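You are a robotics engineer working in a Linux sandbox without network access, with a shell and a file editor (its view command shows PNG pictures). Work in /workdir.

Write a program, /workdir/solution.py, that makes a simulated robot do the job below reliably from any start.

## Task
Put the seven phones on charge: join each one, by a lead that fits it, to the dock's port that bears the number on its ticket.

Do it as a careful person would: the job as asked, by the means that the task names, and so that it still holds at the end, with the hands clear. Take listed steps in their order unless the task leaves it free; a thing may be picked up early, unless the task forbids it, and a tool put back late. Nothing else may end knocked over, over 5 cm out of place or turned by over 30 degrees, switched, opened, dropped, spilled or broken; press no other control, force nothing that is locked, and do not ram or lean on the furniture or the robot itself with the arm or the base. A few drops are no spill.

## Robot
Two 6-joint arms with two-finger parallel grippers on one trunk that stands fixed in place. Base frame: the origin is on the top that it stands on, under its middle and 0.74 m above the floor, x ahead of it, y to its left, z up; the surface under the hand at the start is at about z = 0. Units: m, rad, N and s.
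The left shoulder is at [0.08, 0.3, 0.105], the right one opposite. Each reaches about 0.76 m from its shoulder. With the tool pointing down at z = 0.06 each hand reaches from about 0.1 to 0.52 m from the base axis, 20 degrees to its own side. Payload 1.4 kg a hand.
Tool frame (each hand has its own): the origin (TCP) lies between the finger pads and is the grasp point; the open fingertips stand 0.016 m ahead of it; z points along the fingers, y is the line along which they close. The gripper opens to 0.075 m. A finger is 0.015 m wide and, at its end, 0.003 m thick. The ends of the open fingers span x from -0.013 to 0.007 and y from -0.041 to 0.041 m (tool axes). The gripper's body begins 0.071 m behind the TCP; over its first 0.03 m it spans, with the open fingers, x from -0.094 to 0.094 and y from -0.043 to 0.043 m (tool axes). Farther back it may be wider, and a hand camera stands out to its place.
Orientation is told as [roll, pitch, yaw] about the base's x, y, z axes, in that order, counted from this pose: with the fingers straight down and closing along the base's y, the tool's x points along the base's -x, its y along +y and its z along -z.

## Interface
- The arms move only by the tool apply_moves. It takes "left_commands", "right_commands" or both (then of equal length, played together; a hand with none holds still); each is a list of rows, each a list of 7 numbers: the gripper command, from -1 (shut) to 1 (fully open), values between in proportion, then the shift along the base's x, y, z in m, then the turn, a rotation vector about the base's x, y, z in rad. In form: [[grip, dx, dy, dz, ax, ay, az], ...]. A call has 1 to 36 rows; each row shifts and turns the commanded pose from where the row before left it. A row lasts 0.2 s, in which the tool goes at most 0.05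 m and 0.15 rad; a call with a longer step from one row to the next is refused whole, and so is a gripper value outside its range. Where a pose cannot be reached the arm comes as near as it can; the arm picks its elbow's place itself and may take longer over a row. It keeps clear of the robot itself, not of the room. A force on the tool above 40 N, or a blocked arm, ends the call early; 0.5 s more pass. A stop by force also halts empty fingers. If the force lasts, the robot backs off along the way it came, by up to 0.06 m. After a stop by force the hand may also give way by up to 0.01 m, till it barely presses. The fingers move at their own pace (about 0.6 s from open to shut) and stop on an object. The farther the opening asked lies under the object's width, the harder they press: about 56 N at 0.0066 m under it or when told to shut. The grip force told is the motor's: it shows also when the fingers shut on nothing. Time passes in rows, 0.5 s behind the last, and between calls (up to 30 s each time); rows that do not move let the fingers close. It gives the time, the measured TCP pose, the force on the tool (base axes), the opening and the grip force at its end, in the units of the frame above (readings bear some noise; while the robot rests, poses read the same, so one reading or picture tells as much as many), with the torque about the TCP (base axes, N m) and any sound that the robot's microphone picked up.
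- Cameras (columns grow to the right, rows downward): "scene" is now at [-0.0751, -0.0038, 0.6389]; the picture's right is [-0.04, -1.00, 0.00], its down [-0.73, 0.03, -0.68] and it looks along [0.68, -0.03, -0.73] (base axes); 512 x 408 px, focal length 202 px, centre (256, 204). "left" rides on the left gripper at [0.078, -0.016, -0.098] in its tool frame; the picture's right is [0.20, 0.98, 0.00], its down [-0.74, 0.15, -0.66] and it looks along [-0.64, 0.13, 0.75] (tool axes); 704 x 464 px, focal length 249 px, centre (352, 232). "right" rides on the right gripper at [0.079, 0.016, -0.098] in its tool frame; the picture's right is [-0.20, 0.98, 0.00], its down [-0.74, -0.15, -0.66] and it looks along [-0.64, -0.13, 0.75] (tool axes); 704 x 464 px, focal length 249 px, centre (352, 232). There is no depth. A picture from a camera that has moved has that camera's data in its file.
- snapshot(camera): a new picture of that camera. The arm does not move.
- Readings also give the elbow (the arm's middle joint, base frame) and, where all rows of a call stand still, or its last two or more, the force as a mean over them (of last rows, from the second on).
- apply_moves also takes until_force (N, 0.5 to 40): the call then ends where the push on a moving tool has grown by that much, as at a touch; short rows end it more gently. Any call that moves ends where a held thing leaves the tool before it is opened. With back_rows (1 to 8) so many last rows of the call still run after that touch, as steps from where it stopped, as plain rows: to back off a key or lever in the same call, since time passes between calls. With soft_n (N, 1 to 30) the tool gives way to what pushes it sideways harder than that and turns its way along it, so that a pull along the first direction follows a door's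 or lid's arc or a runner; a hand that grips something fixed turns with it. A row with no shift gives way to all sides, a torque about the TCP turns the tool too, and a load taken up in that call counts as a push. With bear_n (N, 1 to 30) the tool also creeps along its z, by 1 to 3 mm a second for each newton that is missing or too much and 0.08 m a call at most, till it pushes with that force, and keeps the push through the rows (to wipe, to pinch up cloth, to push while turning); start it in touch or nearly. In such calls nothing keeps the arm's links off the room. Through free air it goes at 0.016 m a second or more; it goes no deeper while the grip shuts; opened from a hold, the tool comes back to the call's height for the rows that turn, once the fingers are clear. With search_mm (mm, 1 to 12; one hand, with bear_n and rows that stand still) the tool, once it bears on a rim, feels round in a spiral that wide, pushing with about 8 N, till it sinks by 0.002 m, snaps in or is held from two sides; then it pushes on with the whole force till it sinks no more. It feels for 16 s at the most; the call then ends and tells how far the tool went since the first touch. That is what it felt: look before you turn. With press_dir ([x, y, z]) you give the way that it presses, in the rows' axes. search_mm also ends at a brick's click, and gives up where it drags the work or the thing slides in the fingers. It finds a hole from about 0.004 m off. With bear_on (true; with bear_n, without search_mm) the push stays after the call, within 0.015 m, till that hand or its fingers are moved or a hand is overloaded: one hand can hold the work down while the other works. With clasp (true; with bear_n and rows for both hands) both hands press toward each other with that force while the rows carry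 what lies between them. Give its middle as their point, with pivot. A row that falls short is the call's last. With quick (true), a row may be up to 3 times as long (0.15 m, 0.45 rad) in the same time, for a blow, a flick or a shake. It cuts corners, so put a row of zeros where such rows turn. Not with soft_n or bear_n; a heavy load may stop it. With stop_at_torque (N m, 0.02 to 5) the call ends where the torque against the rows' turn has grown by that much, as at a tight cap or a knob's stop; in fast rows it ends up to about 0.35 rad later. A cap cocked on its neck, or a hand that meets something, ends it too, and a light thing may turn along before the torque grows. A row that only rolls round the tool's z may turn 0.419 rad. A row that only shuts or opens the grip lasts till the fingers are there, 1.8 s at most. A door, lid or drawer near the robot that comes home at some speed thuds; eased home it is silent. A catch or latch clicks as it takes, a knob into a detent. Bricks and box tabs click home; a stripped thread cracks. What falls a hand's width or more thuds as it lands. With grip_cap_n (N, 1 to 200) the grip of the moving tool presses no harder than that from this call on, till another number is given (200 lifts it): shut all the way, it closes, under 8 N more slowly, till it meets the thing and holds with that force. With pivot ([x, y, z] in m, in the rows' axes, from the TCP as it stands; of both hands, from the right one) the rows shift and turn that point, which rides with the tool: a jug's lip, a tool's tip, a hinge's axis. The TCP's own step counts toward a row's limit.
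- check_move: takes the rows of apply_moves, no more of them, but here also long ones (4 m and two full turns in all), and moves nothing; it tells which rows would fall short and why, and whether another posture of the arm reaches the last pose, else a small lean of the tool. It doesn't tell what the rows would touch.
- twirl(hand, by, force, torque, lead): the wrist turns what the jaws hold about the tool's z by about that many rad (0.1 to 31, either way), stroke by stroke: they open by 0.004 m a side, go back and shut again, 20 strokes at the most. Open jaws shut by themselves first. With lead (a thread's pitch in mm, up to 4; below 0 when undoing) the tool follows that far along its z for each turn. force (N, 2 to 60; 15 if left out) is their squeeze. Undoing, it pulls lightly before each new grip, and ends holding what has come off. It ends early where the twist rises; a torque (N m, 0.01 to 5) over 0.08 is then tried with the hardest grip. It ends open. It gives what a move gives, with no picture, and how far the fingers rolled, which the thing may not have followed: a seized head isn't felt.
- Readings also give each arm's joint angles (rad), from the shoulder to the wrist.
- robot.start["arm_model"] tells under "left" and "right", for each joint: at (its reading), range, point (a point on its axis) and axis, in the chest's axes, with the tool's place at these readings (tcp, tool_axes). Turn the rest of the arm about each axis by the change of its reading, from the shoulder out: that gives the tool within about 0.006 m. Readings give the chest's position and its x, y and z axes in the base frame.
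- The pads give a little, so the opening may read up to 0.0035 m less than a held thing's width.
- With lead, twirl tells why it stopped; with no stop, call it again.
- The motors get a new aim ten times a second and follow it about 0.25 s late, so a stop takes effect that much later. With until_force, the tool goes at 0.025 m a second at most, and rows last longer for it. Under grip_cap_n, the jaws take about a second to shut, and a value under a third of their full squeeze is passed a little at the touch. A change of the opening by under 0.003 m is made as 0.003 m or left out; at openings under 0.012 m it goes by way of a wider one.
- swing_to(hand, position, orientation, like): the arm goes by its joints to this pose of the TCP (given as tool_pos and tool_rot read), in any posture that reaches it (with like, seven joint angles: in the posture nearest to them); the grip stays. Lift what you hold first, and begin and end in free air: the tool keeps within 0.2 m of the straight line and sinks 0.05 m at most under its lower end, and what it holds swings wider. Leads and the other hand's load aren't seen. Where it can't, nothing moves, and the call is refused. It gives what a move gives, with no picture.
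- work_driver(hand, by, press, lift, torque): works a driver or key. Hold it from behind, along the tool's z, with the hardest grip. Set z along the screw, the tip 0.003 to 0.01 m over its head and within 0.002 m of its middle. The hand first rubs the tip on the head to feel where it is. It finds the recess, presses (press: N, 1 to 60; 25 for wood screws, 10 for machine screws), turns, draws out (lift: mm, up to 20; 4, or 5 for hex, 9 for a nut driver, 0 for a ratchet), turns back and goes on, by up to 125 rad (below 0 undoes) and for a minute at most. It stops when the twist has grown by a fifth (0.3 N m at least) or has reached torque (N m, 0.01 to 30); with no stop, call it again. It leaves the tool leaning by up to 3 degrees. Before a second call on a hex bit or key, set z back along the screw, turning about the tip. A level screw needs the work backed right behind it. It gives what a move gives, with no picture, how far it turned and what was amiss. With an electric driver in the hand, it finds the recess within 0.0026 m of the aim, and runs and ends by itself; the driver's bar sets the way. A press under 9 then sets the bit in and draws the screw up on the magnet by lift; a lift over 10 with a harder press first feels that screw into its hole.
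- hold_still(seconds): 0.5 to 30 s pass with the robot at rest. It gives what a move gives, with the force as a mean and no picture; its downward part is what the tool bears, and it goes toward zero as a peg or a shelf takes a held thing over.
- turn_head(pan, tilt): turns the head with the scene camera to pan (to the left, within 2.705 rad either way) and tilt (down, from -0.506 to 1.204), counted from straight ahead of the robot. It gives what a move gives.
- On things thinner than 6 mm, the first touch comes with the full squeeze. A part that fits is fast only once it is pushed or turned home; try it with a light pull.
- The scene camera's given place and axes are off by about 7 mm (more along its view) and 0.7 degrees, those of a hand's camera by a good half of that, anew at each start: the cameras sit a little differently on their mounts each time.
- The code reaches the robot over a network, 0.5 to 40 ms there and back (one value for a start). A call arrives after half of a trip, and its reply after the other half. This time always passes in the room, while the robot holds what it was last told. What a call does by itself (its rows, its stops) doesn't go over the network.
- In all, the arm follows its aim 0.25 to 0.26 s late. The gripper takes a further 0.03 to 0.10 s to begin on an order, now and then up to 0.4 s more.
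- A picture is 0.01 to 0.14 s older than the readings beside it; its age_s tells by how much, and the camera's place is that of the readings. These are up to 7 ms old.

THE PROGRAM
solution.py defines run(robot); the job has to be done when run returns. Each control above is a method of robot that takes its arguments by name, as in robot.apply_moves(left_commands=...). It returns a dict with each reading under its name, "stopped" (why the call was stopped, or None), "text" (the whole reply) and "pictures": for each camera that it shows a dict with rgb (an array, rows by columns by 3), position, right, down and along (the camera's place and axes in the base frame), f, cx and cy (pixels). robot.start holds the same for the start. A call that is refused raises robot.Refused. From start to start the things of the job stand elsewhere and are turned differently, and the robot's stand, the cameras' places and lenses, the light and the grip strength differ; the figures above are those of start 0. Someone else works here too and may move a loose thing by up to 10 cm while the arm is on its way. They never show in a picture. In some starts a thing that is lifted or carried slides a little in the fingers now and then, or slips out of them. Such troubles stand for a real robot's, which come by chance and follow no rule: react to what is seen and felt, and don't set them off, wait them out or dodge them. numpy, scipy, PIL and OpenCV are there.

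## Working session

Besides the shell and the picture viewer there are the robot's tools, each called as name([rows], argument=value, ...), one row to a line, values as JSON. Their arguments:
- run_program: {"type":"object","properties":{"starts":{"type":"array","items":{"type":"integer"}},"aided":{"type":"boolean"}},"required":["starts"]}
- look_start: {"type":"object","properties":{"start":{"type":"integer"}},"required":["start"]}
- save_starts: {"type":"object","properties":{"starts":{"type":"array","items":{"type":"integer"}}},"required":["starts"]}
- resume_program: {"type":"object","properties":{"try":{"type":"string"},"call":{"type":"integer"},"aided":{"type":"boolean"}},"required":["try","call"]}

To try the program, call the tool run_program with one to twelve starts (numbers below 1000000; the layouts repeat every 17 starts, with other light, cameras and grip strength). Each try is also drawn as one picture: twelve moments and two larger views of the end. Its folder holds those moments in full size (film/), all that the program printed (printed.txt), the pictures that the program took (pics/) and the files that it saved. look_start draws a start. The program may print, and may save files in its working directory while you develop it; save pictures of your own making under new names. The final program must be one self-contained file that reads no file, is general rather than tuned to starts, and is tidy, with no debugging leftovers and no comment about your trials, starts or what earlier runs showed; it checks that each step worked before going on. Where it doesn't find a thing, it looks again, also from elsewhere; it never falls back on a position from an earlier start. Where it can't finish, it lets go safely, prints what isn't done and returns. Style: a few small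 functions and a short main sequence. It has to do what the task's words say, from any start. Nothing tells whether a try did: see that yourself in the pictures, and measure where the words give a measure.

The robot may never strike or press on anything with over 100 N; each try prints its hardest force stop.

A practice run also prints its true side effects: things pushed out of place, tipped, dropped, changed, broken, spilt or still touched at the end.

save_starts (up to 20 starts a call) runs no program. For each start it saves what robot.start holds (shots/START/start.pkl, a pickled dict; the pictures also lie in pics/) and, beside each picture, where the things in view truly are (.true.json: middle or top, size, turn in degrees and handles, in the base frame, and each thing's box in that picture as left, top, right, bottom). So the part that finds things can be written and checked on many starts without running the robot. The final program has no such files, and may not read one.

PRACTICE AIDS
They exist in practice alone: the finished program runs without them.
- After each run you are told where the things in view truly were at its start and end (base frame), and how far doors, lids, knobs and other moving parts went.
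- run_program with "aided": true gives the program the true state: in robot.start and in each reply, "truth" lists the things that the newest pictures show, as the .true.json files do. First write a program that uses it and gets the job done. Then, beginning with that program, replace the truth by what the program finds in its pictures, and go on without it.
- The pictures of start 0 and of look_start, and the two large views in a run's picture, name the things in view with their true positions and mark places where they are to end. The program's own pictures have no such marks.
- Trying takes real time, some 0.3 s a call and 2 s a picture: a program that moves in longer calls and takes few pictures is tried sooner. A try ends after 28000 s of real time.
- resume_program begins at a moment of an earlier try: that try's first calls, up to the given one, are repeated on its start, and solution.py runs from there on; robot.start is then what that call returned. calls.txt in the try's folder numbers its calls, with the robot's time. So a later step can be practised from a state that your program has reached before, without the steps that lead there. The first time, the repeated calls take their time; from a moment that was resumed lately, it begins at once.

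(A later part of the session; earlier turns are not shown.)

```bash
cd /workdir; wc -l p1.py p2.py dev/trail.py; cat p1.py
```

```text
  461 p1.py
  682 p2.py
   76 dev/trail.py
 1219 total
"""Put seven phones on charge: join each, by a lead that fits, to the port named on its ticket.

Places are in the dock's frame: x into the dock from its face, y to the left, z up from the table.
The dock is the landmark by which every hand picture tells where the hand truly is.
A plug's frame lies in the middle of its body's front, with x along the pin.
"""
from collections import namedtuple
from functools import partial
from itertools import product

import cv2
import numpy as np
from numpy.linalg import inv, norm, solve
from scipy.optimize import linear_sum_assignment
from scipy.spatial.distance import cdist
from scipy.spatial.transform import Rotation

MM = 0.001
PITCH = 0.088
PORT_Y = (3.5 - np.arange(8)) * PITCH
PHONE_Y = (3 - np.arange(7)) * PITCH
OVERHANG = 0.013
CABLE = 0.0038
GOOD_FIT = 0.75

Kind = namedtuple("Kind", "length width height pin hole_width hole_height socket_z ticket_z")
KINDS = {
    "wide": Kind(0.026, 0.016, 0.008, 0.009, 0.0136, 0.0058, 0.0217, None),
    "slim": Kind(0.022, 0.012, 0.007, 0.006, 0.0090, 0.0030, 0.0644, 0.0686),
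    "round": Kind(0.022, 0.009, 0.009, 0.010, 0.0057, 0.0057, 0.0664, 0.0726),
}
# Red, green and blue as shares of the table's, which takes out the light and the camera's cast.
METAL = np.array([0.84, 1.0, 1.36])
COLOURS = {"black": (0.31, 0.38, 0.52), "grey": (0.88, 1.07, 1.52), "white": (1.32, 1.58, 2.14),
           "red": (1.11, 0.44, 0.55), "yellow": (1.3, 1.31, 0.52), "green": (0.37, 1.0, 0.82),
           "blue": (0.33, 0.64, 1.6)}

DOWN = np.diag([-1.0, 1.0, -1.0, 1.0])
# A finger's corners in the tool's frame, with y counted from its pad.
FINGER = MM * np.array([(x, y, z) for z, xs, thick in ((16, (-8, 4), 2.5), (-34, (-54, 7), 20), (-64, (-63, 7), 20))
                        for x in xs for y in (0, thick)])
PALM = MM * np.array([(x, y, z) for x in (-63, 14) for y in (-40, 40) for z in (-66, -100)])
SEEN_TIP = MM * np.array([3, 1.6, 14.5])


# ---------------------------------------------------------------- geometry

def pose(position=(0, 0, 0), turn=(0, 0, 0)):
    T = np.eye(4)
    T[:3, :3] = Rotation.from_rotvec(turn).as_matrix()
    T[:3, 3] = position
    return T


def shift(x=0.0, y=0.0, z=0.0):
    return pose((x, y, z))


def turn_of(T):
    return Rotation.from_matrix(T[:3, :3]).as_rotvec()


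def heading(T):
    return np.arctan2(T[1, 0], T[0, 0])


def place(T, points):
    return np.asarray(points) @ T[:3, :3].T + T[:3, 3]


def gap(goal, T):
    """The shift and turn that take T to the goal."""
    return np.r_[goal[:3, 3] - T[:3, 3], turn_of(goal[:3, :3] @ T[:3, :3].T)]


def nudge(T, step):
    return pose(T[:3, 3] + step[:3], step[3:]) @ shift(*-T[:3, 3]) @ T


def spread(metres, radians):
    return np.diag(np.repeat([metres, radians], 3) ** 2)


def grid(*axes):
    return np.stack(np.meshgrid(*axes, indexing="ij"), -1).squeeze()


def span(first_mm, last_mm, step_mm=0.25):
    return MM * np.linspace(first_mm, last_mm, round(abs(last_mm - first_mm) / step_mm) + 1)


def fingers(opening):
    return [(FINGER + (0, opening / 2, 0)) * (1, side, 1) for side in (1, -1)]


def corners(x0, x1, width, height):
    return grid((x0, x1), (-width / 2, width / 2), (-height / 2, height / 2)).reshape(-1, 3)


# ---------------------------------------------------------------- pictures

def blur(image, sigma):
    return cv2.GaussianBlur(np.float32(image), (0, 0), sigma)


def sample(image, pixels):
    flat = np.float32(pixels).reshape(-1, 2)
    rows = np.pad(flat, ((0, -len(flat) % 1024), (0, 0))).reshape(-1, 1024, 2)
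    values = cv2.remap(image, rows, None, cv2.INTER_CUBIC, borderMode=cv2.BORDER_REPLICATE)
    return values.reshape(-1, *image.shape[2:])[:len(flat)].reshape(pixels.shape[:-1] + image.shape[2:])


def hull_mask(shape, pixels):
    outline = cv2.convexHull(np.int32(np.rint(pixels * 16)))
    return cv2.fillConvexPoly(np.zeros(shape, np.uint8), outline, 1, shift=4)


class View:
    """A picture; those of the hand cameras, which hang upside down, are turned upright."""

    def __init__(self, picture, way=-1):
        self.rgb = np.ascontiguousarray(picture["rgb"][::way, ::way], np.float32)
        self.grey = self.rgb.mean(2)
        self.hidden = np.zeros(self.grey.shape, np.uint8)
        self.focal, self.centre = picture["f"], np.array([picture["cx"], picture["cy"]]) - 0.5
        axes = np.column_stack([way * picture["right"], way * picture["down"], picture["along"]])
        self.camera = pose(picture["position"], turn_of(axes))

    def project(self, points):
        return points[..., :2] / np.maximum(points[..., 2:], 0.01) * self.focal + self.centre

    def pixels(self, points):
        return self.project(place(inv(self.camera), points))

    def hide(self, points):
        """Leave out what a convex body covers; its corners are given in the camera's frame."""
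        self.hidden |= cv2.dilate(hull_mask(self.grey.shape, self.project(points)), disc(2))

    def shows(self, pixels):
        inside = ((pixels > 3) & (pixels < np.array(self.grey.shape[::-1]) - 4)).all(-1)
        return inside & (sample(self.hidden, pixels) == 0)

    def normals(self, edges):
        """Where edge points lie in the picture, and the way across each to its bright side."""
        at = self.pixels(edges[:, :3])
        along, bright = (self.pixels(edges[:, :3] + 1e-4 * edges[:, i:i + 3]) - at for i in (3, 6))
        across = along[:, ::-1] * (-1, 1) / (norm(along, axis=1, keepdims=True) + 1e-12)
        return at, across * np.sign((across * bright).sum(1, keepdims=True))


# ---------------------------------------------------------------- the dock

def edge_line(start, end, count, bright):
    """Rows of a point, the way along the edge and the way to its bright side."""
    points = np.linspace(start, end, count + 2)[1:-1]
    return np.hstack([points, np.tile(np.r_[(end - start) / norm(end - start), bright / norm(bright)], (count, 1))])


def edge_frame(middle, half_a, half_b, count, bright_inside):
    middle, a, b = np.array([middle, half_a, half_b])
    return np.vstack([edge_line(middle + out - along, middle + out + along, count, -out if bright_inside else out)
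                      for out, along in ((a, b), (-a, b), (b, a), (-b, a))])


def socket_pose(kind, y):
    return shift(0 if kind == "wide" else -OVERHANG, y, KINDS[kind].socket_z)


def socket_edges(kind, y):
    middle, half_y, half_z = socket_pose(kind, y)[:3, 3], KINDS[kind].hole_width / 2, KINDS[kind].hole_height / 2
    if kind == "round":
        out = np.array([(0, np.cos(a), np.sin(a)) for a in np.arange(14) * np.pi / 7])
        return np.hstack([middle + half_y * out, np.cross(out, (1, 0, 0)), out])
    return edge_frame(middle, (0, half_y, 0), (0, 0, half_z), 4, False)


class Dock:
    """The edges of the dock's number plates, ports, phone sockets and tickets."""

    def __init__(self):
        self.pose = np.eye(4)
        self.kinds = ["slim"] * len(PHONE_Y)
        self.filled = {}

    def edges(self, eye_z=1.0):
        parts = [edge_frame((0, y + 0.0078, 0.0234), (0, 0.0243, 0), (0, 0, 0.0199), 9, True) for y in PORT_Y]
        parts += [edge_frame((0.0275, y, KINDS[kind].ticket_z), (0.0185, 0, 0), (0, 0.0185, 0), 7, True)
                  for kind, y in zip(self.kinds, PHONE_Y) if eye_z > KINDS[kind].ticket_z + 0.02]
        sockets = [("wide", y) for y in PORT_Y] + list(zip(self.kinds, PHONE_Y))
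        return np.vstack(parts + [socket_edges(kind, y) for kind, y in sockets if y not in self.filled])

    def clearance(self, points):
        """How near the points come to the dock, its phones and the plugs that are in, and how near to their cables."""
        x, z, back = points[:, 0], points[:, 2], span(5, 85, 10)
        hard, soft = [np.maximum(-x, z - 0.06).min(), np.maximum(-OVERHANG - x, abs(z - 0.069) - 0.011).min()], [1]
        droop = 1 - (np.maximum(back - 0.025, 0) / 0.11) ** 1.5
        for y, kind in self.filled.items():
            lead = place(socket_pose(kind, y), grid(-back, 0, 0))
            gaps = cdist(points, np.c_[lead[:, :2], lead[:, 2] * droop]).min(0)
            hard.append(gaps[:3].min() - 0.008)
            soft.append(gaps.min() - 0.003)
        return min(hard), min(soft)

    def leads_between(self, *ys):
        """The heights of the leads that hang between these places."""
        return [KINDS[kind].socket_z for y, kind in self.filled.items() if min(ys) - 0.01 < y < max(ys) + 0.01]


def best_camera(view, edges, trials):
    """Of the trial camera poses, the one that lays the edges best on the picture's."""
    slope = np.dstack(np.gradient(blur(np.log(view.grey + 15), 2.0))[::-1])
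    slope = slope * (view.hidden == 0)[..., None] / (norm(slope, axis=2, keepdims=True) + 0.02)
    across = view.normals(edges)[1]
    scores = []
    for part in np.array_split(inv(trials), len(trials) // 500 + 1):
        at = view.project(edges[:, :3] @ part[:, :3, :3].transpose(0, 2, 1) + part[:, None, :3, 3])
        scores.append(((sample(slope, at) * across).sum(2) * view.shows(at)).sum(1))
    return trials[np.concatenate(scores).argmax()]


def find_edges(image, at, across, reach):
    """How far across each point the nearest rise in brightness lies, and how far to trust it."""
    steps = np.arange(-reach - 1, reach + 1.01, 0.5)
    profile = sample(image, at[:, None] + steps[:, None] * across[:, None])
    rise = profile[:, 2:] - profile[:, :-2]
    peak = 1 + (rise[:, 1:-1] * np.exp(-0.3 * (steps[2:-2] / reach) ** 2)).argmax(1)
    row = np.arange(len(peak))
    before, top, after = (rise[row, peak + i] for i in (-1, 0, 1))
    between = np.clip((before - after) / np.minimum(2 * (before - 2 * top + after), -1e-6), -1, 1)
    return steps[peak + 1] + 0.5 * between, np.clip(top / (profile[row, peak + 1] + 15) / 0.05 - 0.3, 0, 1)


def fit_camera(view, edges, guess, doubt):
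    """Refine the view's camera pose on the edges; gives its covariance and the share of edges that agree."""
    image, prior = blur(view.grey, 0.7), inv(doubt)
    for reach in (8, 6, 4, 3, 2, 1.5, 1.5):
        seen = edges[view.shows(view.pixels(edges[:, :3]))]
        if len(seen) < 50:
            return doubt, 0
        at, across = view.normals(seen)
        offset, trust = find_edges(image, at, across, reach)
        moved = [view.project(place(inv(nudge(view.camera, step)), seen[:, :3])) for step in 1e-5 * np.eye(6)]
        slope = ((moved - at) * across).sum(2).T / 1e-5
        step = np.zeros(6)
        for _ in range(6):
            weight = trust / (1 + ((offset - slope @ step) / (0.3 * reach)) ** 2) ** 2 / (0.5 * reach) ** 2
            information = slope.T * weight @ slope + prior
            step = solve(information, slope.T @ (weight * offset) - prior @ gap(view.camera, guess))
        view.camera = nudge(view.camera, step)
    return inv(information), np.mean((abs(offset - slope @ step) < 0.7) & (trust > 0.3))


def find_dock(view, edges):
    """The dock's rough pose in the base frame, from the scene camera."""
    camera = view.camera
    spots = grid(np.arange(0.36, 0.56, 0.006), np.arange(-0.24, 0.24, 0.008), np.arange(-0.15, 0.16, 0.025))
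    view.camera = shift(-0.46) @ camera
    trials = inv([pose((x, y, 0), (0, 0, yaw)) for x, y, yaw in spots.reshape(-1, 3)]) @ camera
    return camera @ inv(best_camera(view, edges[::3], trials))


def aim_camera(view, edges, steps=3):
    """Turn the view's camera to where it fits the edges best, by at most so many steps of three pixels."""
    angles = 0.012 * np.arange(-steps, steps + 1)
    turns = grid(angles, angles, angles[1::2]).reshape(-1, 3)
    view.camera = best_camera(view, edges[::2], view.camera @ np.array([pose(turn=turn) for turn in turns]))


def search_camera(view, edges):
    """Place a camera whose guess may be many degrees off. The ports repeat, so the guess settles which is which."""
    guess, fits = view.camera, {}
    for offset in 0.015 * np.vstack([np.zeros(3), np.eye(3), -np.eye(3)]):
        view.camera = shift(*offset) @ guess
        aim_camera(view, edges, 13)
        for _ in range(4):
            share = fit_camera(view, edges, view.camera, spread(0.03, 0.1))[1]
            view.camera = shift(y=PITCH * np.round((guess - view.camera)[1, 3] / PITCH)) @ view.camera
        fits[share] = view.camera
        if share > GOOD_FIT:
            break
    view.camera = fits[max(fits)]


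def miscount(views, edges):
    """The ports repeat, so all the views may lie one port off; gives the shift that sets them right."""
    def agreement(offset):
        count = 0
        for view in views:
            at, across = view.normals(edges - offset * np.eye(9)[1])
            away, trust = find_edges(blur(view.grey, 0.7), at, across, 1.5)
            count += np.where((abs(away) < 1) & (trust > 0.3), 1, -1) @ view.shows(at)
        return count

    return shift(y=max((0, PITCH, -PITCH), key=agreement))


def patches(views, points):
    """The grey values at the points in each view that shows them all, the nearest view first."""
    views = sorted(views, key=lambda view: norm(view.camera[:3, 3] - points[0, 0]))
    return [sample(view.grey, view.pixels(points)) for view in views if view.shows(view.pixels(points)).all()]


def read_tickets(views, kinds):
    """For each phone the y of the port whose number looks like the one on its ticket."""
    tickets = [patches(views, (0, y, KINDS[kind].ticket_z) + grid(span(38.5, 10), span(13, -13), 0))
               for kind, y in zip(kinds, PHONE_Y)]
    plates = [patches(views, grid(0, y + span(30, 10), span(36, 11)).swapaxes(0, 1)) for y in PORT_Y]
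    if not all(tickets + plates):
        return None
    scores = np.array([[max(cv2.matchTemplate(a, b, cv2.TM_CCOEFF_NORMED).max() for a in ticket for b in plate)
                        for plate in plates] for ticket in tickets])
    phones, ports = linear_sum_assignment(-scores)
    DEBUG.update(scores=scores)  # dev
    return PORT_Y[ports] if scores[phones, ports].min() > 0.6 else None


def read_socket(views, y):
    """Whether the phone at y has a slim or a round socket: a dark hole in a light rim."""
    dy, dz = grid(np.arange(-7, 7.1, 0.25), np.arange(-3.5, 3.6, 0.25)).transpose(2, 0, 1)
    outside = {"slim": np.maximum(abs(dy) - 4.5, abs(dz) - 1.5), "round": np.hypot(dy, dz) - 2.85}
    scores = {}
    for kind, beyond in outside.items():
        hole, rim = beyond < -0.3, (beyond > 0.1) & (beyond < 1.2)
        template = np.float32(rim / rim.sum() - hole / hole.sum())
        around = place(socket_pose(kind, y), MM * grid(0, np.arange(-8.5, 8.6, 0.25), np.arange(-5, 5.1, 0.25)))
        scores[kind] = sum(cv2.matchTemplate(np.log(patch + 30), template, cv2.TM_CCORR).max()
                           for patch in patches(views, around)[:3])
    DEBUG.setdefault("sock", []).append(scores)  # dev
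    return max(scores, key=scores.get) if all(scores.values()) else None


# ---------------------------------------------------------------- plugs

Sighting = namedtuple("Sighting", "quality colour kind pose cable room roundness")
POSSIBLE, LIKELY, SURE = 0.35, 0.65, 0.95


def colour_gap(image, colour, darkest, brightest):
    """How far each pixel is from the colour under any light in that range."""
    light = np.clip(image @ colour / (colour @ colour), darkest, brightest)
    return norm(image - light[..., None] * colour, axis=-1)


def colour_name(colour):
    gaps = {name: norm(np.log(colour / known)) for name, known in COLOURS.items()}
    return min(gaps, key=gaps.get) if min(gaps.values()) < 0.55 else None


def window(image, spot, radius):
    return image[spot[0] - radius:spot[0] + radius + 1, spot[1] - radius:spot[1] + radius + 1]


def disc(radius):
    return cv2.getStructuringElement(cv2.MORPH_ELLIPSE, (2 * radius + 1,) * 2)


class TableMap:
    """A view redrawn as from above, a pixel to the millimetre, with colours as shares of the table's."""

    def __init__(self, view):
        self.eye = view.camera[:3, 3]
        self.origin = np.array([-0.42, self.eye[1] - 0.36, 0.0045])
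        points = self.origin + MM * grid(np.arange(470), np.arange(720), 0)
        at = view.pixels(points)
        self.shown = view.shows(at) & (norm(points - self.eye, axis=2) < 2.8 * self.eye[2])
        known = self.shown & np.pad(np.ones((370, 620), bool), 50)
        rgb = np.maximum(sample(view.rgb, at), 0) + 8
        usual = np.median(rgb[known], axis=0)
        bare = (known & (colour_gap(rgb / usual, np.ones(3), 0.6, 1.5) < 0.09))[..., None].repeat(3, 2)
        table = (blur(rgb * bare, 10) + 0.02 * usual) / (blur(bare, 10) + 0.02)
        self.colour = np.where(known[..., None], rgb / table, 1)
        self.cover = colour_gap(self.colour, np.ones(3), 0.72, 1.15)

    def values(self, image, points):
        return sample(image, (points[..., :2] - self.origin[:2])[..., ::-1] / MM)

    def room(self, spot, own, cable):
        """A function that tells how far points lie from all things but this plug and its cable."""
        free = np.uint8(blur(self.cover, 0.8) < 0.2)
        free[-53:] = window(free, spot, 46)[own] = 1
        cv2.polylines(free, [np.int32([(T[:3, 3] - self.origin)[1::-1] / MM for T in cable])], False, 1, 10)
        distance = cv2.distanceTransform(cv2.morphologyEx(free, cv2.MORPH_CLOSE, disc(1)), cv2.DIST_L2, 5)
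        return partial(self.values, MM * np.where(self.shown, distance, np.minimum(distance, 15)))

    def trace(self, start, colour):
        """Poses 5 mm apart along the cable that runs back from the start."""
        likeness = np.float32(np.minimum(self.cover, 0.3) - np.minimum(colour_gap(self.colour, colour, 0.4, 1.1), 0.5))
        poses, ray = [start], grid(span(-2, -16, 2), 0, 0)
        for _ in range(19):
            bends = [poses[-1] @ pose(turn=(0, 0, bend)) for bend in np.linspace(-0.4, 0.4, 9)]
            poses.append(max(bends, key=lambda T: self.values(likeness, place(T, ray)).sum()) @ shift(-0.005))
        return poses

    def outline(self, points, corner, size):
        """Where a convex body covers the map, in the square window at that corner."""
        rays = points - self.eye
        flat = self.eye + rays * (self.origin[2] - self.eye[2]) / rays[:, 2:]
        return hull_mask((size, size), ((flat - self.origin)[:, :2] / MM - corner)[:, ::-1]) > 0

    def parts(self, kind, plug, spot, radius):
        """Masks of a plug's top, whole body, pin and cable."""
        length, width, height, pin, pin_width, pin_height = KINDS[kind][:6]
        box = corners(0.7 * MM - length, -0.7 * MM, width - 1.4 * MM, height - MM)
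        top, body, nose, tail = (self.outline(place(plug, points), spot - radius, 2 * radius + 1) for points in (
            box[1::2] * (1, 0.6, 1), box, corners(0, pin - 0.5 * MM, pin_width - 2 * MM, pin_height - 1.5 * MM),
            corners(-length - 0.016, -length, 0.003, 0.002)))
        return top, body, nose & ~body, tail & ~body

    def evidence(self, spot, colour):
        """How much more each pixel round the spot looks like the plug's top, side and pin than like anything else."""
        around, other = window(self.colour, spot, 46), np.minimum(window(self.cover, spot, 46), 0.3)
        top, side, metal = (colour_gap(around, *shades) for shades in (
            (colour, 0.85, 1.15), (colour, 0.4, 1.1), (METAL, 0.4, 0.9)))
        rivals = ((top, np.minimum(other, metal + 0.1)), (side, other), (metal, np.minimum(other, top + 0.1)))
        return np.float32(np.dstack([np.tanh(3 * (rival - own) / (rival + own + 0.02)) for own, rival in rivals]))

    def match(self, evidence, kind, spot):
        """The score and pose of the best plug of this kind whose body lies about at that pixel."""
        def attempt(yaw):
            plug = pose(self.origin + MM * np.r_[spot, 0], (0, 0, yaw)) @ shift(KINDS[kind].length / 2)
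            top, body, nose, tail = self.parts(kind, plug, spot, 34)
            scores = cv2.matchTemplate(evidence, np.float32(np.dstack([top, body & ~top | tail, nose])), cv2.TM_CCORR)
            best = np.exp((scores - scores.max()) / 4)
            offset = (np.indices(scores.shape) * best).sum((1, 2)) / best.sum() - 12
            return scores.max(), yaw, shift(*offset * MM) @ plug

        rough = max(map(attempt, np.arange(24) * np.pi / 12))[1]
        return max(map(attempt, rough + np.arange(-4, 5) * 0.04))[::2]

    def sightings(self, wanted):
        """The plugs of the kinds wanted for each colour; the thickest spots that are not table are tried first."""
        solid = np.uint8(blur(self.cover, 0.8) > 0.17)
        untried = 1 - cv2.dilate(cv2.erode(solid, disc(17)), disc(30))
        for _ in range(60):
            depth = blur(cv2.distanceTransform(solid, cv2.DIST_L2, 5), 1) * untried
            if depth.max() < 3.8:
                return
            spot = np.array(np.unravel_index(depth.argmax(), depth.shape))
            window(untried, spot, 5)[:] = 0
            slant = (self.origin[:2] + MM * spot - self.eye[:2]) / self.eye[2]
            colour = np.median(window(self.colour, spot + np.int32(3 * slant), 2), axis=(0, 1))
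            if not wanted.get(name := colour_name(colour)):
                continue
            evidence = self.evidence(spot, colour)
            fits = {kind: self.match(evidence, kind, spot) for kind in wanted[name]}
            kind = max(fits, key=lambda kind: fits[kind][0] + 75 * (kind == "wide"))
            plug = fits[kind][1]
            top, body, nose, tail = self.parts(kind, plug, spot, 46)
            near, far = (cv2.dilate(np.uint8(body | nose | tail), disc(radius)) > 0 for radius in (2, 5))
            filled, wired, spilt = ((evidence[part, 1] > 0).mean() for part in (body, tail, far & ~near))
            tipped, hidden = (evidence[nose, 2] > 0).sum() / (nose.sum() + 1), 1 - window(self.shown, spot, 46)[far].mean()
            remote = norm(plug[:3, 3] - self.eye) + norm(np.log(colour / COLOURS[name]))
            quality = 0.32 + filled + 0.35 * tipped + 0.25 * wired - 2.5 * spilt - hidden - 1.2 * remote
            DEBUG.update(fits=fits, quality=(filled, spilt, wired, tipped, hidden, remote))  # dev
            if quality > LIKELY:
                window(solid, spot, 46)[near] = 0
            if quality > POSSIBLE:
                cable = self.trace(plug @ shift(-KINDS[kind].length), colour)
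                yield Sighting(quality, name, kind, plug, cable, self.room(spot, near, cable),
                               fits["round"][0] - fits["slim"][0] if kind != "wide" else 0)
DEBUG = {}  # dev
```

```bash
cd /workdir; sed -n 1,420p p2.py
```

```text
# ---------------------------------------------------------------- the arms

JOINTS = [0, 1, 3, 4, 5, 6]
STIFFNESS = np.array([80, 80, 80, 10, 10, 10.0])
FULL_OPENING = 0.075
TRAVEL_Z = 0.105
TIP = (0, 0, 0.016)
FIRST_DOUBT = np.diag([0.05] * 6 + [0.01] * 3) ** 2


def hand_at(tip, yaw=0.0, tilt=0.2):
    """The tool's pose with the fingertips at that point, leaning forward by the tilt."""
    return pose(tip, (0, 0, yaw)) @ pose(turn=(0, -tilt, 0)) @ DOWN @ inv(pose(TIP))


class Chain:
    """An arm's kinematics in the base frame."""

    def __init__(self, start, side):
        model, chest = start["arm_model"][side], np.array(start["chest position"])
        self.rest, self.limits, points, axes = (np.array(model[key])[JOINTS] for key in ("at", "range", "point", "axis"))
        self.points, self.axes = points + chest, axes / norm(axes, axis=1, keepdims=True)
        self.tool = pose(model["tcp"] + chest, turn_of(np.array(model["tool_axes"]).T))

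    def forward(self, angles, held=np.eye(4)):
        """The pose of what the tool holds, and its Jacobian."""
        T, points, axes = np.eye(4), [], []
        for point, axis, angle in zip(self.points, self.axes, angles - self.rest):
            points.append(place(T, point))
            axes.append(T[:3, :3] @ axis)
            T = T @ pose(point, axis * angle) @ shift(*-point)
        T = T @ self.tool @ held
        return T, np.hstack([np.cross(axes, T[:3, 3] - points), axes]).T

    def inverse(self, goal, angles):
        for _ in range(40):
            T, jacobian = self.forward(angles)
            step = solve(jacobian.T @ jacobian + 1e-5 * np.eye(6), jacobian.T @ gap(goal, T))
            angles = angles + step / max(1, abs(step).max() / 0.3)
            if abs(step).max() < 1e-5:
                break
        return angles


class Arm:
    """An arm that learns from each picture of the dock how far its joints truly lie from their readings."""

    def __init__(self, robot, side, dock):
        self.robot, self.side, self.dock = robot, side, dock
        self.sign = 1 if side == "left" else -1
        self.chain = Chain(robot.start, side)
        self.angles = self.chain.rest
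        self.given_mount = self.mount = inv(self.chain.tool) @ View(robot.start["pictures"][side]).camera
        self.bias, self.doubt = np.zeros(9), FIRST_DOUBT.copy()
        self.opening, self.heard = FULL_OPENING, set()
        self.read(robot.start)

    def read(self, reply):
        turn = Rotation.from_euler("xyz", reply[self.side + "_tool_rot"]).as_rotvec()
        angles = self.chain.inverse(pose(reply[self.side + "_tool_pos"], turn) @ DOWN, self.angles)
        self.doubt[:6, :6] += np.diag(0.002 ** 2 + (0.02 * (angles - self.angles)) ** 2)
        self.angles, self.width = angles, reply[self.side + "_grip_width"]
        self.stopped = bool(reply.get("stopped")) or "out of reach" in reply.get("text", "")
        self.heard |= {sound for sound in ("snap", "pop") if sound in reply.get("text", "")}
        for line in extra(reply): note("!!", self.side, line[:170])  # dev

    def base(self):
        return inv(self.dock.pose) @ shift(*self.bias[6:])

    def tool(self):
        return self.base() @ self.chain.forward(self.angles + self.bias[:6])[0]

    def tip(self):
        return place(self.tool(), TIP)

    def jacobian(self, angles, held):
        """How what the tool holds moves with the joints and with the base's place, in the dock's axes."""
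        jacobian = np.hstack([self.chain.forward(angles + self.bias[:6], held)[1], np.eye(6, 3)])
        return np.kron(np.eye(2), self.base()[:3, :3]) @ jacobian

    def angles_for(self, tool):
        return self.chain.inverse(inv(self.base()) @ tool, self.chain.rest) - self.bias[:6]

    def reaches(self, tool):
        """Whether the joints can take this pose, with the camera clear of the arm's own foot."""
        x, y, z = (inv(self.base()) @ tool @ self.mount)[:3, 3] - self.chain.points[0] * (1, 1, 0)
        if x < 0.092 and abs(y) < 0.135 and z < 0.16:
            return False
        angles = self.angles_for(tool)
        miss = gap(tool, self.base() @ self.chain.forward(angles + self.bias[:6])[0])
        low, high = self.chain.limits.T
        return norm(miss) < 1e-3 and (angles > low + (0.1, 0.1, 0.45, 0.1, 0.2, 0.1)).all() and (angles < high - 0.1).all()

    def send(self, path, pace=0.035, rest=1, **options):
        """Shift the command in straight lines as from the pose of the first joint readings through the others."""
        grip, rows = 2 * self.opening / FULL_OPENING - 1, []
        poses = [self.chain.forward(angles)[0] for angles in path]
        for step in map(gap, poses[1:], poses):
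            count = 1 + int(max(norm(step[:3]), norm(step[3:]) / 3.5) / pace)
            rows += [[grip, *map(float, step / count)]] * count
        rows += [[grip] + [0.0] * 6] * rest
        for first in range(0, len(rows), 36):
            self.read(self.robot.apply_moves(**{self.side + "_commands": rows[first:first + 36]}, **options))
            if self.stopped:
                break

    def move(self, *tools, **how):
        self.send([self.angles, *map(self.angles_for, tools)], **how)

    def grip(self, opening, force=200):
        self.opening = opening
        self.send([], grip_cap_n=force)

    def raised(self, tool):
        """The pose at travelling height over this one, drawn back from the phones."""
        x, y, z = place(tool, TIP)
        return hand_at((np.clip(x, -0.17, -0.06), y, max(z, TRAVEL_Z)), heading(tool @ DOWN), 0.4)

    def travel(self, *tools):
        self.move(self.raised(self.tool()), self.raised(tools[0]), *tools)

    def park(self):
        spot = inv(self.dock.pose) @ hand_at((0.25, 0.33 * self.sign, 0.17), tilt=0.3)
        if norm(gap(spot, self.tool())[:3]) > 0.04:
            self.move(*[self.raised(self.tool())] * int(self.tool()[2, 3] < 0.09), spot)

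    def snapshot(self):
        view = View(self.robot.snapshot(camera=self.side)["pictures"][self.side])
        self.angles = view.angles = self.chain.inverse(view.camera @ inv(self.given_mount), self.angles)
        return view

    def locate(self, view):
        """Place the view's camera by the dock, and correct the joints' bias by it as a Kalman filter does."""
        def attempt(doubt, search):
            view.camera, expected = guess, slope @ doubt @ slope.T + spread(0.0002, 0.0005)
            search(view, edges)
            left, share = fit_camera(view, edges, guess, expected)
            gain = doubt @ slope.T @ inv(expected)
            return share, view.camera, self.bias + gain @ gap(view.camera, guess), doubt - gain @ (expected - left) @ gain.T

        for part in [PALM, *fingers(self.width)]:
            view.hide(place(inv(self.mount), part))
        guess = self.base() @ self.chain.forward(view.angles + self.bias[:6], self.mount)[0]
        slope, edges = self.jacobian(view.angles, self.mount), self.dock.edges(guess[2, 3])
        best = (0.45, guess, self.bias, self.doubt)
        for doubt, search, margin in ((self.doubt, aim_camera, 0), (self.doubt + FIRST_DOUBT, search_camera, 0.05)):
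            if best[0] < GOOD_FIT and (fit := attempt(doubt, search))[0] > best[0] + margin:
                best = fit
                if margin: note("  wide search")  # dev
        view.camera, self.bias, self.doubt = best[1:]
        note("  look", self.side, round(best[0], 2), show(gap(view.camera, guess)))  # dev
        keep(self, view)  # dev
        return view

    def look(self):
        return self.locate(self.snapshot())

    def calibrate(self, views):
        """Find the camera's true place on the hand from where it sees the open fingertips."""
        view, brightest = views[0], np.max([view.grey for view in views], 0)
        rows, sides = [], []
        for side in (1, -1):
            tip = (SEEN_TIP + (0, self.width / 2, 0)) * (1, side, 1)
            around = view.project(place(inv(self.given_mount), tip)) + grid(span(-30, 30), span(-45, 25)) / MM
            patch = sample(brightest, around)
            labels = cv2.connectedComponents(np.uint8(patch < np.percentile(patch, (5, 60)).mean()))[1]
            finger = around[labels == 1 + np.bincount(labels[:, 0], minlength=2)[1:].argmax()]
            end = finger[finger[:, 1] > finger[:, 1].max() - 2].mean(0)
            ray = self.given_mount[:3, :3] @ np.r_[(end - view.centre) / view.focal, 1]
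            rows.append(np.eye(3) - np.outer(ray, ray) / (ray @ ray))
            sides.append(rows[-1] @ tip)
        self.mount = pose(solve(sum(rows), sum(sides)), turn_of(self.given_mount))
        note("mount", self.side, show(gap(self.mount, self.given_mount)))  # dev

    def outline(self, opening):
        """Points all over the fingers, the gripper's body and the camera, in the tool's frame."""
        blades = [np.linspace(finger[:8], finger[4:], 8).reshape(-1, 2, 2, 3) for finger in fingers(opening)]
        parts = [np.linspace(blade[:, 0], blade[:, 1], 6) for blade in blades]
        parts.append(grid(span(-80, 10, 15), span(-50, 50, 10), span(-71, -101, 15)))
        parts.append(place(self.mount, grid(span(-22, 22, 11), span(-22, 22, 11), span(-25, 0, 12.5))))
        return np.vstack([part.reshape(-1, 3) for part in parts])


# ---------------------------------------------------------------- plugging in

# At this tilt the fingers' front edges stand upright, and so clear the phones.
UPRIGHT = 0.72
# Spots round the socket's mouth at which the pin is tried, as y and z.
PECKS = MM * np.array([(0, 0), (0, 0), (0, 1.8), (0, -1.8), (2, 0), (-2, 0), (0, 0)])
# Ever harder pushes: how far the command leads the hand, and the push's lean in y and z, which frees a pin that binds.
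PUSHES = [(0.04, 0, 0), (0.066, 0, 0), (0.086, 0, 0), (0.103, 0, 0), (0.107, 0, -0.15), (0.107, 0.15, -0.05),
          (0.107, -0.15, -0.05), (0.111, 0, -0.3), (0.113, 0, 0)]


class Thrust:
    """Strokes of a held plug at its socket. Each takes the same run-up, so that friction holds
    the joints back by the same amount every time, and that amount can be learnt."""

    def __init__(self, arm, pin, socket):
        self.arm, self.pin, self.socket = arm, pin, socket
        self.aim, self.mouth = arm.angles, arm.angles_for(socket @ inv(pin))
        self.jacobian = arm.jacobian(self.mouth, pin)[:, :6]
        self.drift = MM * np.array([-0.3 * arm.sign, -1.3])

    def at(self, x, y=0.0, z=0.0):
        """The joints' aim that brings the pin to this place, counted from the socket's mouth."""
        return self.mouth + solve(self.jacobian, (x, y, z, 0, 0, 0))

    def strain(self, lead, *lean):
        """How far beyond their places the soft joints must aim to push the pin straight ahead."""
        give = (1, *lean) @ self.jacobian[:3] / STIFFNESS
        return give * lead / norm(self.arm.chain.forward(self.mouth)[1][:3] @ give)

    def go(self, *path):
        """Take the joints' aim along this path; gives where the pin is then seen."""
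        self.arm.send([self.aim, *path], pace=0.006, rest=0)
        self.aim = self.arm.angles if self.arm.stopped else path[-1]
        self.arm.look()
        note("   go", round(1e3 * norm(gap(self.arm.chain.forward(path[-1])[0], self.arm.chain.forward(self.arm.angles)[0])[:3])), show(gap(self.arm.tool() @ self.pin, self.socket)), "true", true_gap(self.socket), force_now(self.arm))  # dev
        return gap(self.arm.tool() @ self.pin, self.socket)

    def practise(self):
        """Make strokes that end short of the socket, till two of them end where they should."""
        hits, x = 0, -0.012
        for _ in range(7):
            error = self.go(self.at(x - 0.02), self.at(x)) - (x, 0, 0, 0, 0, 0)
            hits = hits + 1 if norm(error[:3]) < 2.5 * MM else 0
            self.mouth, x = self.mouth - solve(self.jacobian, error) / (1 + 0.7 * hits), -0.006
            if hits == 2 or self.arm.stopped or norm(error[:3]) > 0.025:
                break
        return hits > 0

    def press(self, spot, length):
        """Touch at this spot, and push harder and harder while the pin sinks in.
        The plug is home if it snapped, or if it sank all the way and then stays under a light pull."""
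        self.arm.heard.discard("snap")
        strain = self.strain(0.012, 0, 0)
        approach = [self.at(x, *spot - self.drift) for x in MM * np.array([-20, -3, 0, 2])]
        seen = [self.go(*approach, approach[-1] + strain)[:3]]
        self.drift += 0.6 * np.clip(seen[0][1:] - spot, -3 * MM, 3 * MM)
        for push in PUSHES:
            stalled = len(seen) > 2 and seen[-1][0] < min(seen[-3][0] + 0.6 * MM, seen[0][0] + 2 * MM)
            if "snap" in self.arm.heard or self.arm.stopped or stalled:
                break
            strain = self.strain(*push)
            seen.append(self.go(self.at(*seen[-1] + (2 * MM, 0, 0)) + strain)[:3])
        self.ease(seen[-1], strain)
        if "snap" in self.arm.heard:
            return True
        sunk = seen[-1][0] > length + max(-2 * MM, seen[0][0] - 2.5 * MM)
        if sunk: note("  sunk without snap")  # dev
        return sunk and self.go(self.at(*seen[-1] - (0.02, 0, 0)))[0] > seen[-1][0] - 3 * MM

    def press_again(self):
        strain = self.strain(0.105, 0, 0)
        self.ease(self.go(*(self.at(2 * MM) + share * strain for share in (0.4, 0.7, 1)))[:3], strain)

    def ease(self, where, strain):
        if not self.arm.stopped:
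            self.go(*(self.at(*where) + share * strain for share in (0.7, 0.4, 0.1)))


def holds(arm, kind):
    return abs(arm.width + 1.1 * MM - KINDS[kind].width) < 0.9 * MM


def carry(arm, *tools):
    """Move in short legs; where the lead holds the hand back, slacken it and give False."""
    lag = np.zeros(6)
    for tool in tools:
        start = arm.tool()
        whole = gap(tool, start)
        for share in np.linspace(0, 1, 2 + int(norm(whole[:3]) / 0.04))[1:]:
            goal = nudge(start, share * whole)
            arm.move(goal, pace=0.02, rest=0)
            lag += gap(goal, arm.tool())
            note("   lag", show(lag))  # dev
            if arm.stopped:
                return False
            if norm(lag[:3]) > 0.025:
                arm.move(nudge(arm.tool(), -lag))
                return False
    return True


def ferry(arm, goal):
    """Lift what the hand holds, and carry it to the goal over the leads that hang between."""
    start, end = arm.tip(), place(goal, TIP)
    path = [shift(np.clip(-0.065 - start[0], -0.03, 0), 0, 0.015) @ arm.tool()]
    if heights := arm.dock.leads_between(start[1], end[1]):
        path += [shift(*(-0.1, y, max(heights) + 0.02) - end) @ goal for y in (start[1], end[1])]
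    return carry(arm, *path, goal)


def nose_height(view, plug, kind, colour):
    """How far above its expected place the top front edge of a plug shows against the table.
    The plug's pose is given in the camera's frame."""
    heights = span(-9, 19)
    strip = sample(view.rgb, view.project(place(plug, grid(0, span(-2, 2), KINDS[kind].height / 2 + heights))))
    table = np.median(view.rgb[len(view.rgb) // 2::4, ::4], axis=(0, 1))
    shades = np.log((np.maximum(strip.mean(0), 0) + 8) / (table + 8))
    windows = np.lib.stride_tricks.sliding_window_view(shades, 25, axis=0)
    step = (windows[..., 8:12].mean(2) - windows[..., 13:17].mean(2)) @ np.log(0.55 * np.array(COLOURS[colour]))
    bare = 1 / (1 + (windows[..., 16:].std(1).mean(1) / 0.04) ** 4)
    return heights[12 + np.argmax(step * bare * (1 + np.exp(-(heights[12:-12] / MM - 1) ** 2 / 12)))]


def pin_in_hand(arm, held, plug):
    """Where the held plug's pin is in the tool's frame, or None if the plug has slipped far.
    A cable behind it can mislead the eye, so an odd height is measured again over other ground."""
    heights = []
    for x, z in ((-0.1, 0.045), (-0.12, 0.045), (-0.11, 0.028)):
        bring = carry if heights else ferry
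        if not bring(arm, hand_at((x, plug.lane, z), tilt=0.3)) or not holds(arm, plug.kind):
            return None
        heights.append(nose_height(arm.look(), inv(arm.mount) @ held, plug.kind, plug.colour))
        note("  nose", round(heights[-1] * 1000, 1), "width", arm.width, "true", true_held(arm, held))  # dev
        if abs(heights[-1] - 0.6 * MM) < MM:
            break
    height = min(heights, key=abs)
    return held @ shift(KINDS[plug.kind].pin, 0.2 * MM * arm.sign, 0.8 * height + 0.3 * MM) if abs(height) < 4 * MM else None


def plug_in(arm, held, plug):
    """Carry the held plug to its socket and seat it."""
    pin = pin_in_hand(arm, held, plug)
    if pin is None or not carry(arm, shift(-0.04, 0, 0.004) @ plug.socket @ inv(pin)):
        return False
    arm.look()
    thrust = Thrust(arm, pin, plug.socket)
    for count, spot in enumerate(PECKS * (arm.sign, 1)):
        if not holds(arm, plug.kind) or (count == 0 or arm.stopped) and not thrust.practise():
            break
        note("  peck", spot * 1000)  # dev
        if thrust.press(spot, KINDS[plug.kind].pin):
            return True
    return False


def press_home(arm, plug):
    """Take hold of a plug that was put in and push it home again; False if it is no longer there."""
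    length, width = KINDS[plug.kind][:2]
    hand = hand_at(place(plug.socket, (0.002 - length, 0, -MM)), tilt=UPRIGHT)
    arm.opening = width + 0.014
    arm.travel(shift(-0.016, 0, 0.025) @ hand)
    for near in (shift(-0.008, 0, 0.008) @ hand, hand, hand, hand):
        arm.look()
        if norm(gap(hand, arm.tool())[:3]) < 1.5 * MM:
            break
        arm.move(near, pace=0.004, rest=0)
    note("  astride", show(gap(arm.tool(), hand)), "true", true_gap(plug.socket))  # dev
    arm.grip(0)
    arm.look()
    note("  gripped", show(gap(arm.tool(), hand)), arm.width, "true", true_gap(plug.socket))  # dev
    if abs(arm.width - width) > 3 * MM:
        return False
    Thrust(arm, inv(arm.tool()) @ plug.socket, plug.socket).press_again()
    return True


def let_go(arm):
    arm.grip(max(arm.width + 0.011, 0.016))
    clear = shift(-0.015, 0, 0.03) @ arm.tool()
    arm.move(clear, arm.raised(clear), rest=0)


# ---------------------------------------------------------------- the job

class Grasp(namedtuple("Grasp", "arm spot back width yaw tilt")):
    """A hold so far behind the plug's front: on its body, or beyond that on its cable."""

    def hand(self, height):
        return hand_at((*self.spot[:2, 3], height), heading(self.spot) + self.yaw, self.tilt)

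    def on_body(self):
        return self.width > CABLE

    def can_insert(self):
        return self.on_body() and self.tilt == UPRIGHT and abs(self.yaw) < 1


class Plug:
    """One end of a lead."""

    def __init__(self, colour, kind):
        self.colour, self.kind = colour, kind
        self.pose = self.cable = self.room = self.socket = None
        self.quality, self.roundness, self.weight = LIKELY, 0.0, 1e-9
        self.seated = self.checked = False
        self.tries = self.misses = self.moves = self.checks = 0

    @property
    def lane(self):
        return self.socket[1, 3]

    def middle(self):
        return place(self.pose, (-0.015, 0, 0))

    def weigh_shape(self, roundness, weight):
        self.roundness += weight * roundness
        self.weight += weight


class Job:
    def __init__(self, robot):
        self.robot, self.dock = robot, Dock()
        self.arms = [Arm(robot, side, self.dock) for side in ("left", "right")]
        self.wide = {colour: Plug(colour, "wide") for colour in COLOURS}
        self.small = {colour: Plug(colour, "slim") for colour in COLOURS}
        self.plugs = [*self.wide.values(), *self.small.values()]
        self.ports, self.random = None, np.random.default_rng(0)

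    def loose(self):
        return [plug for plug in self.plugs if not plug.seated]

    def use(self, arm):
        self.arms[arm is self.arms[0]].park()
        return arm
```

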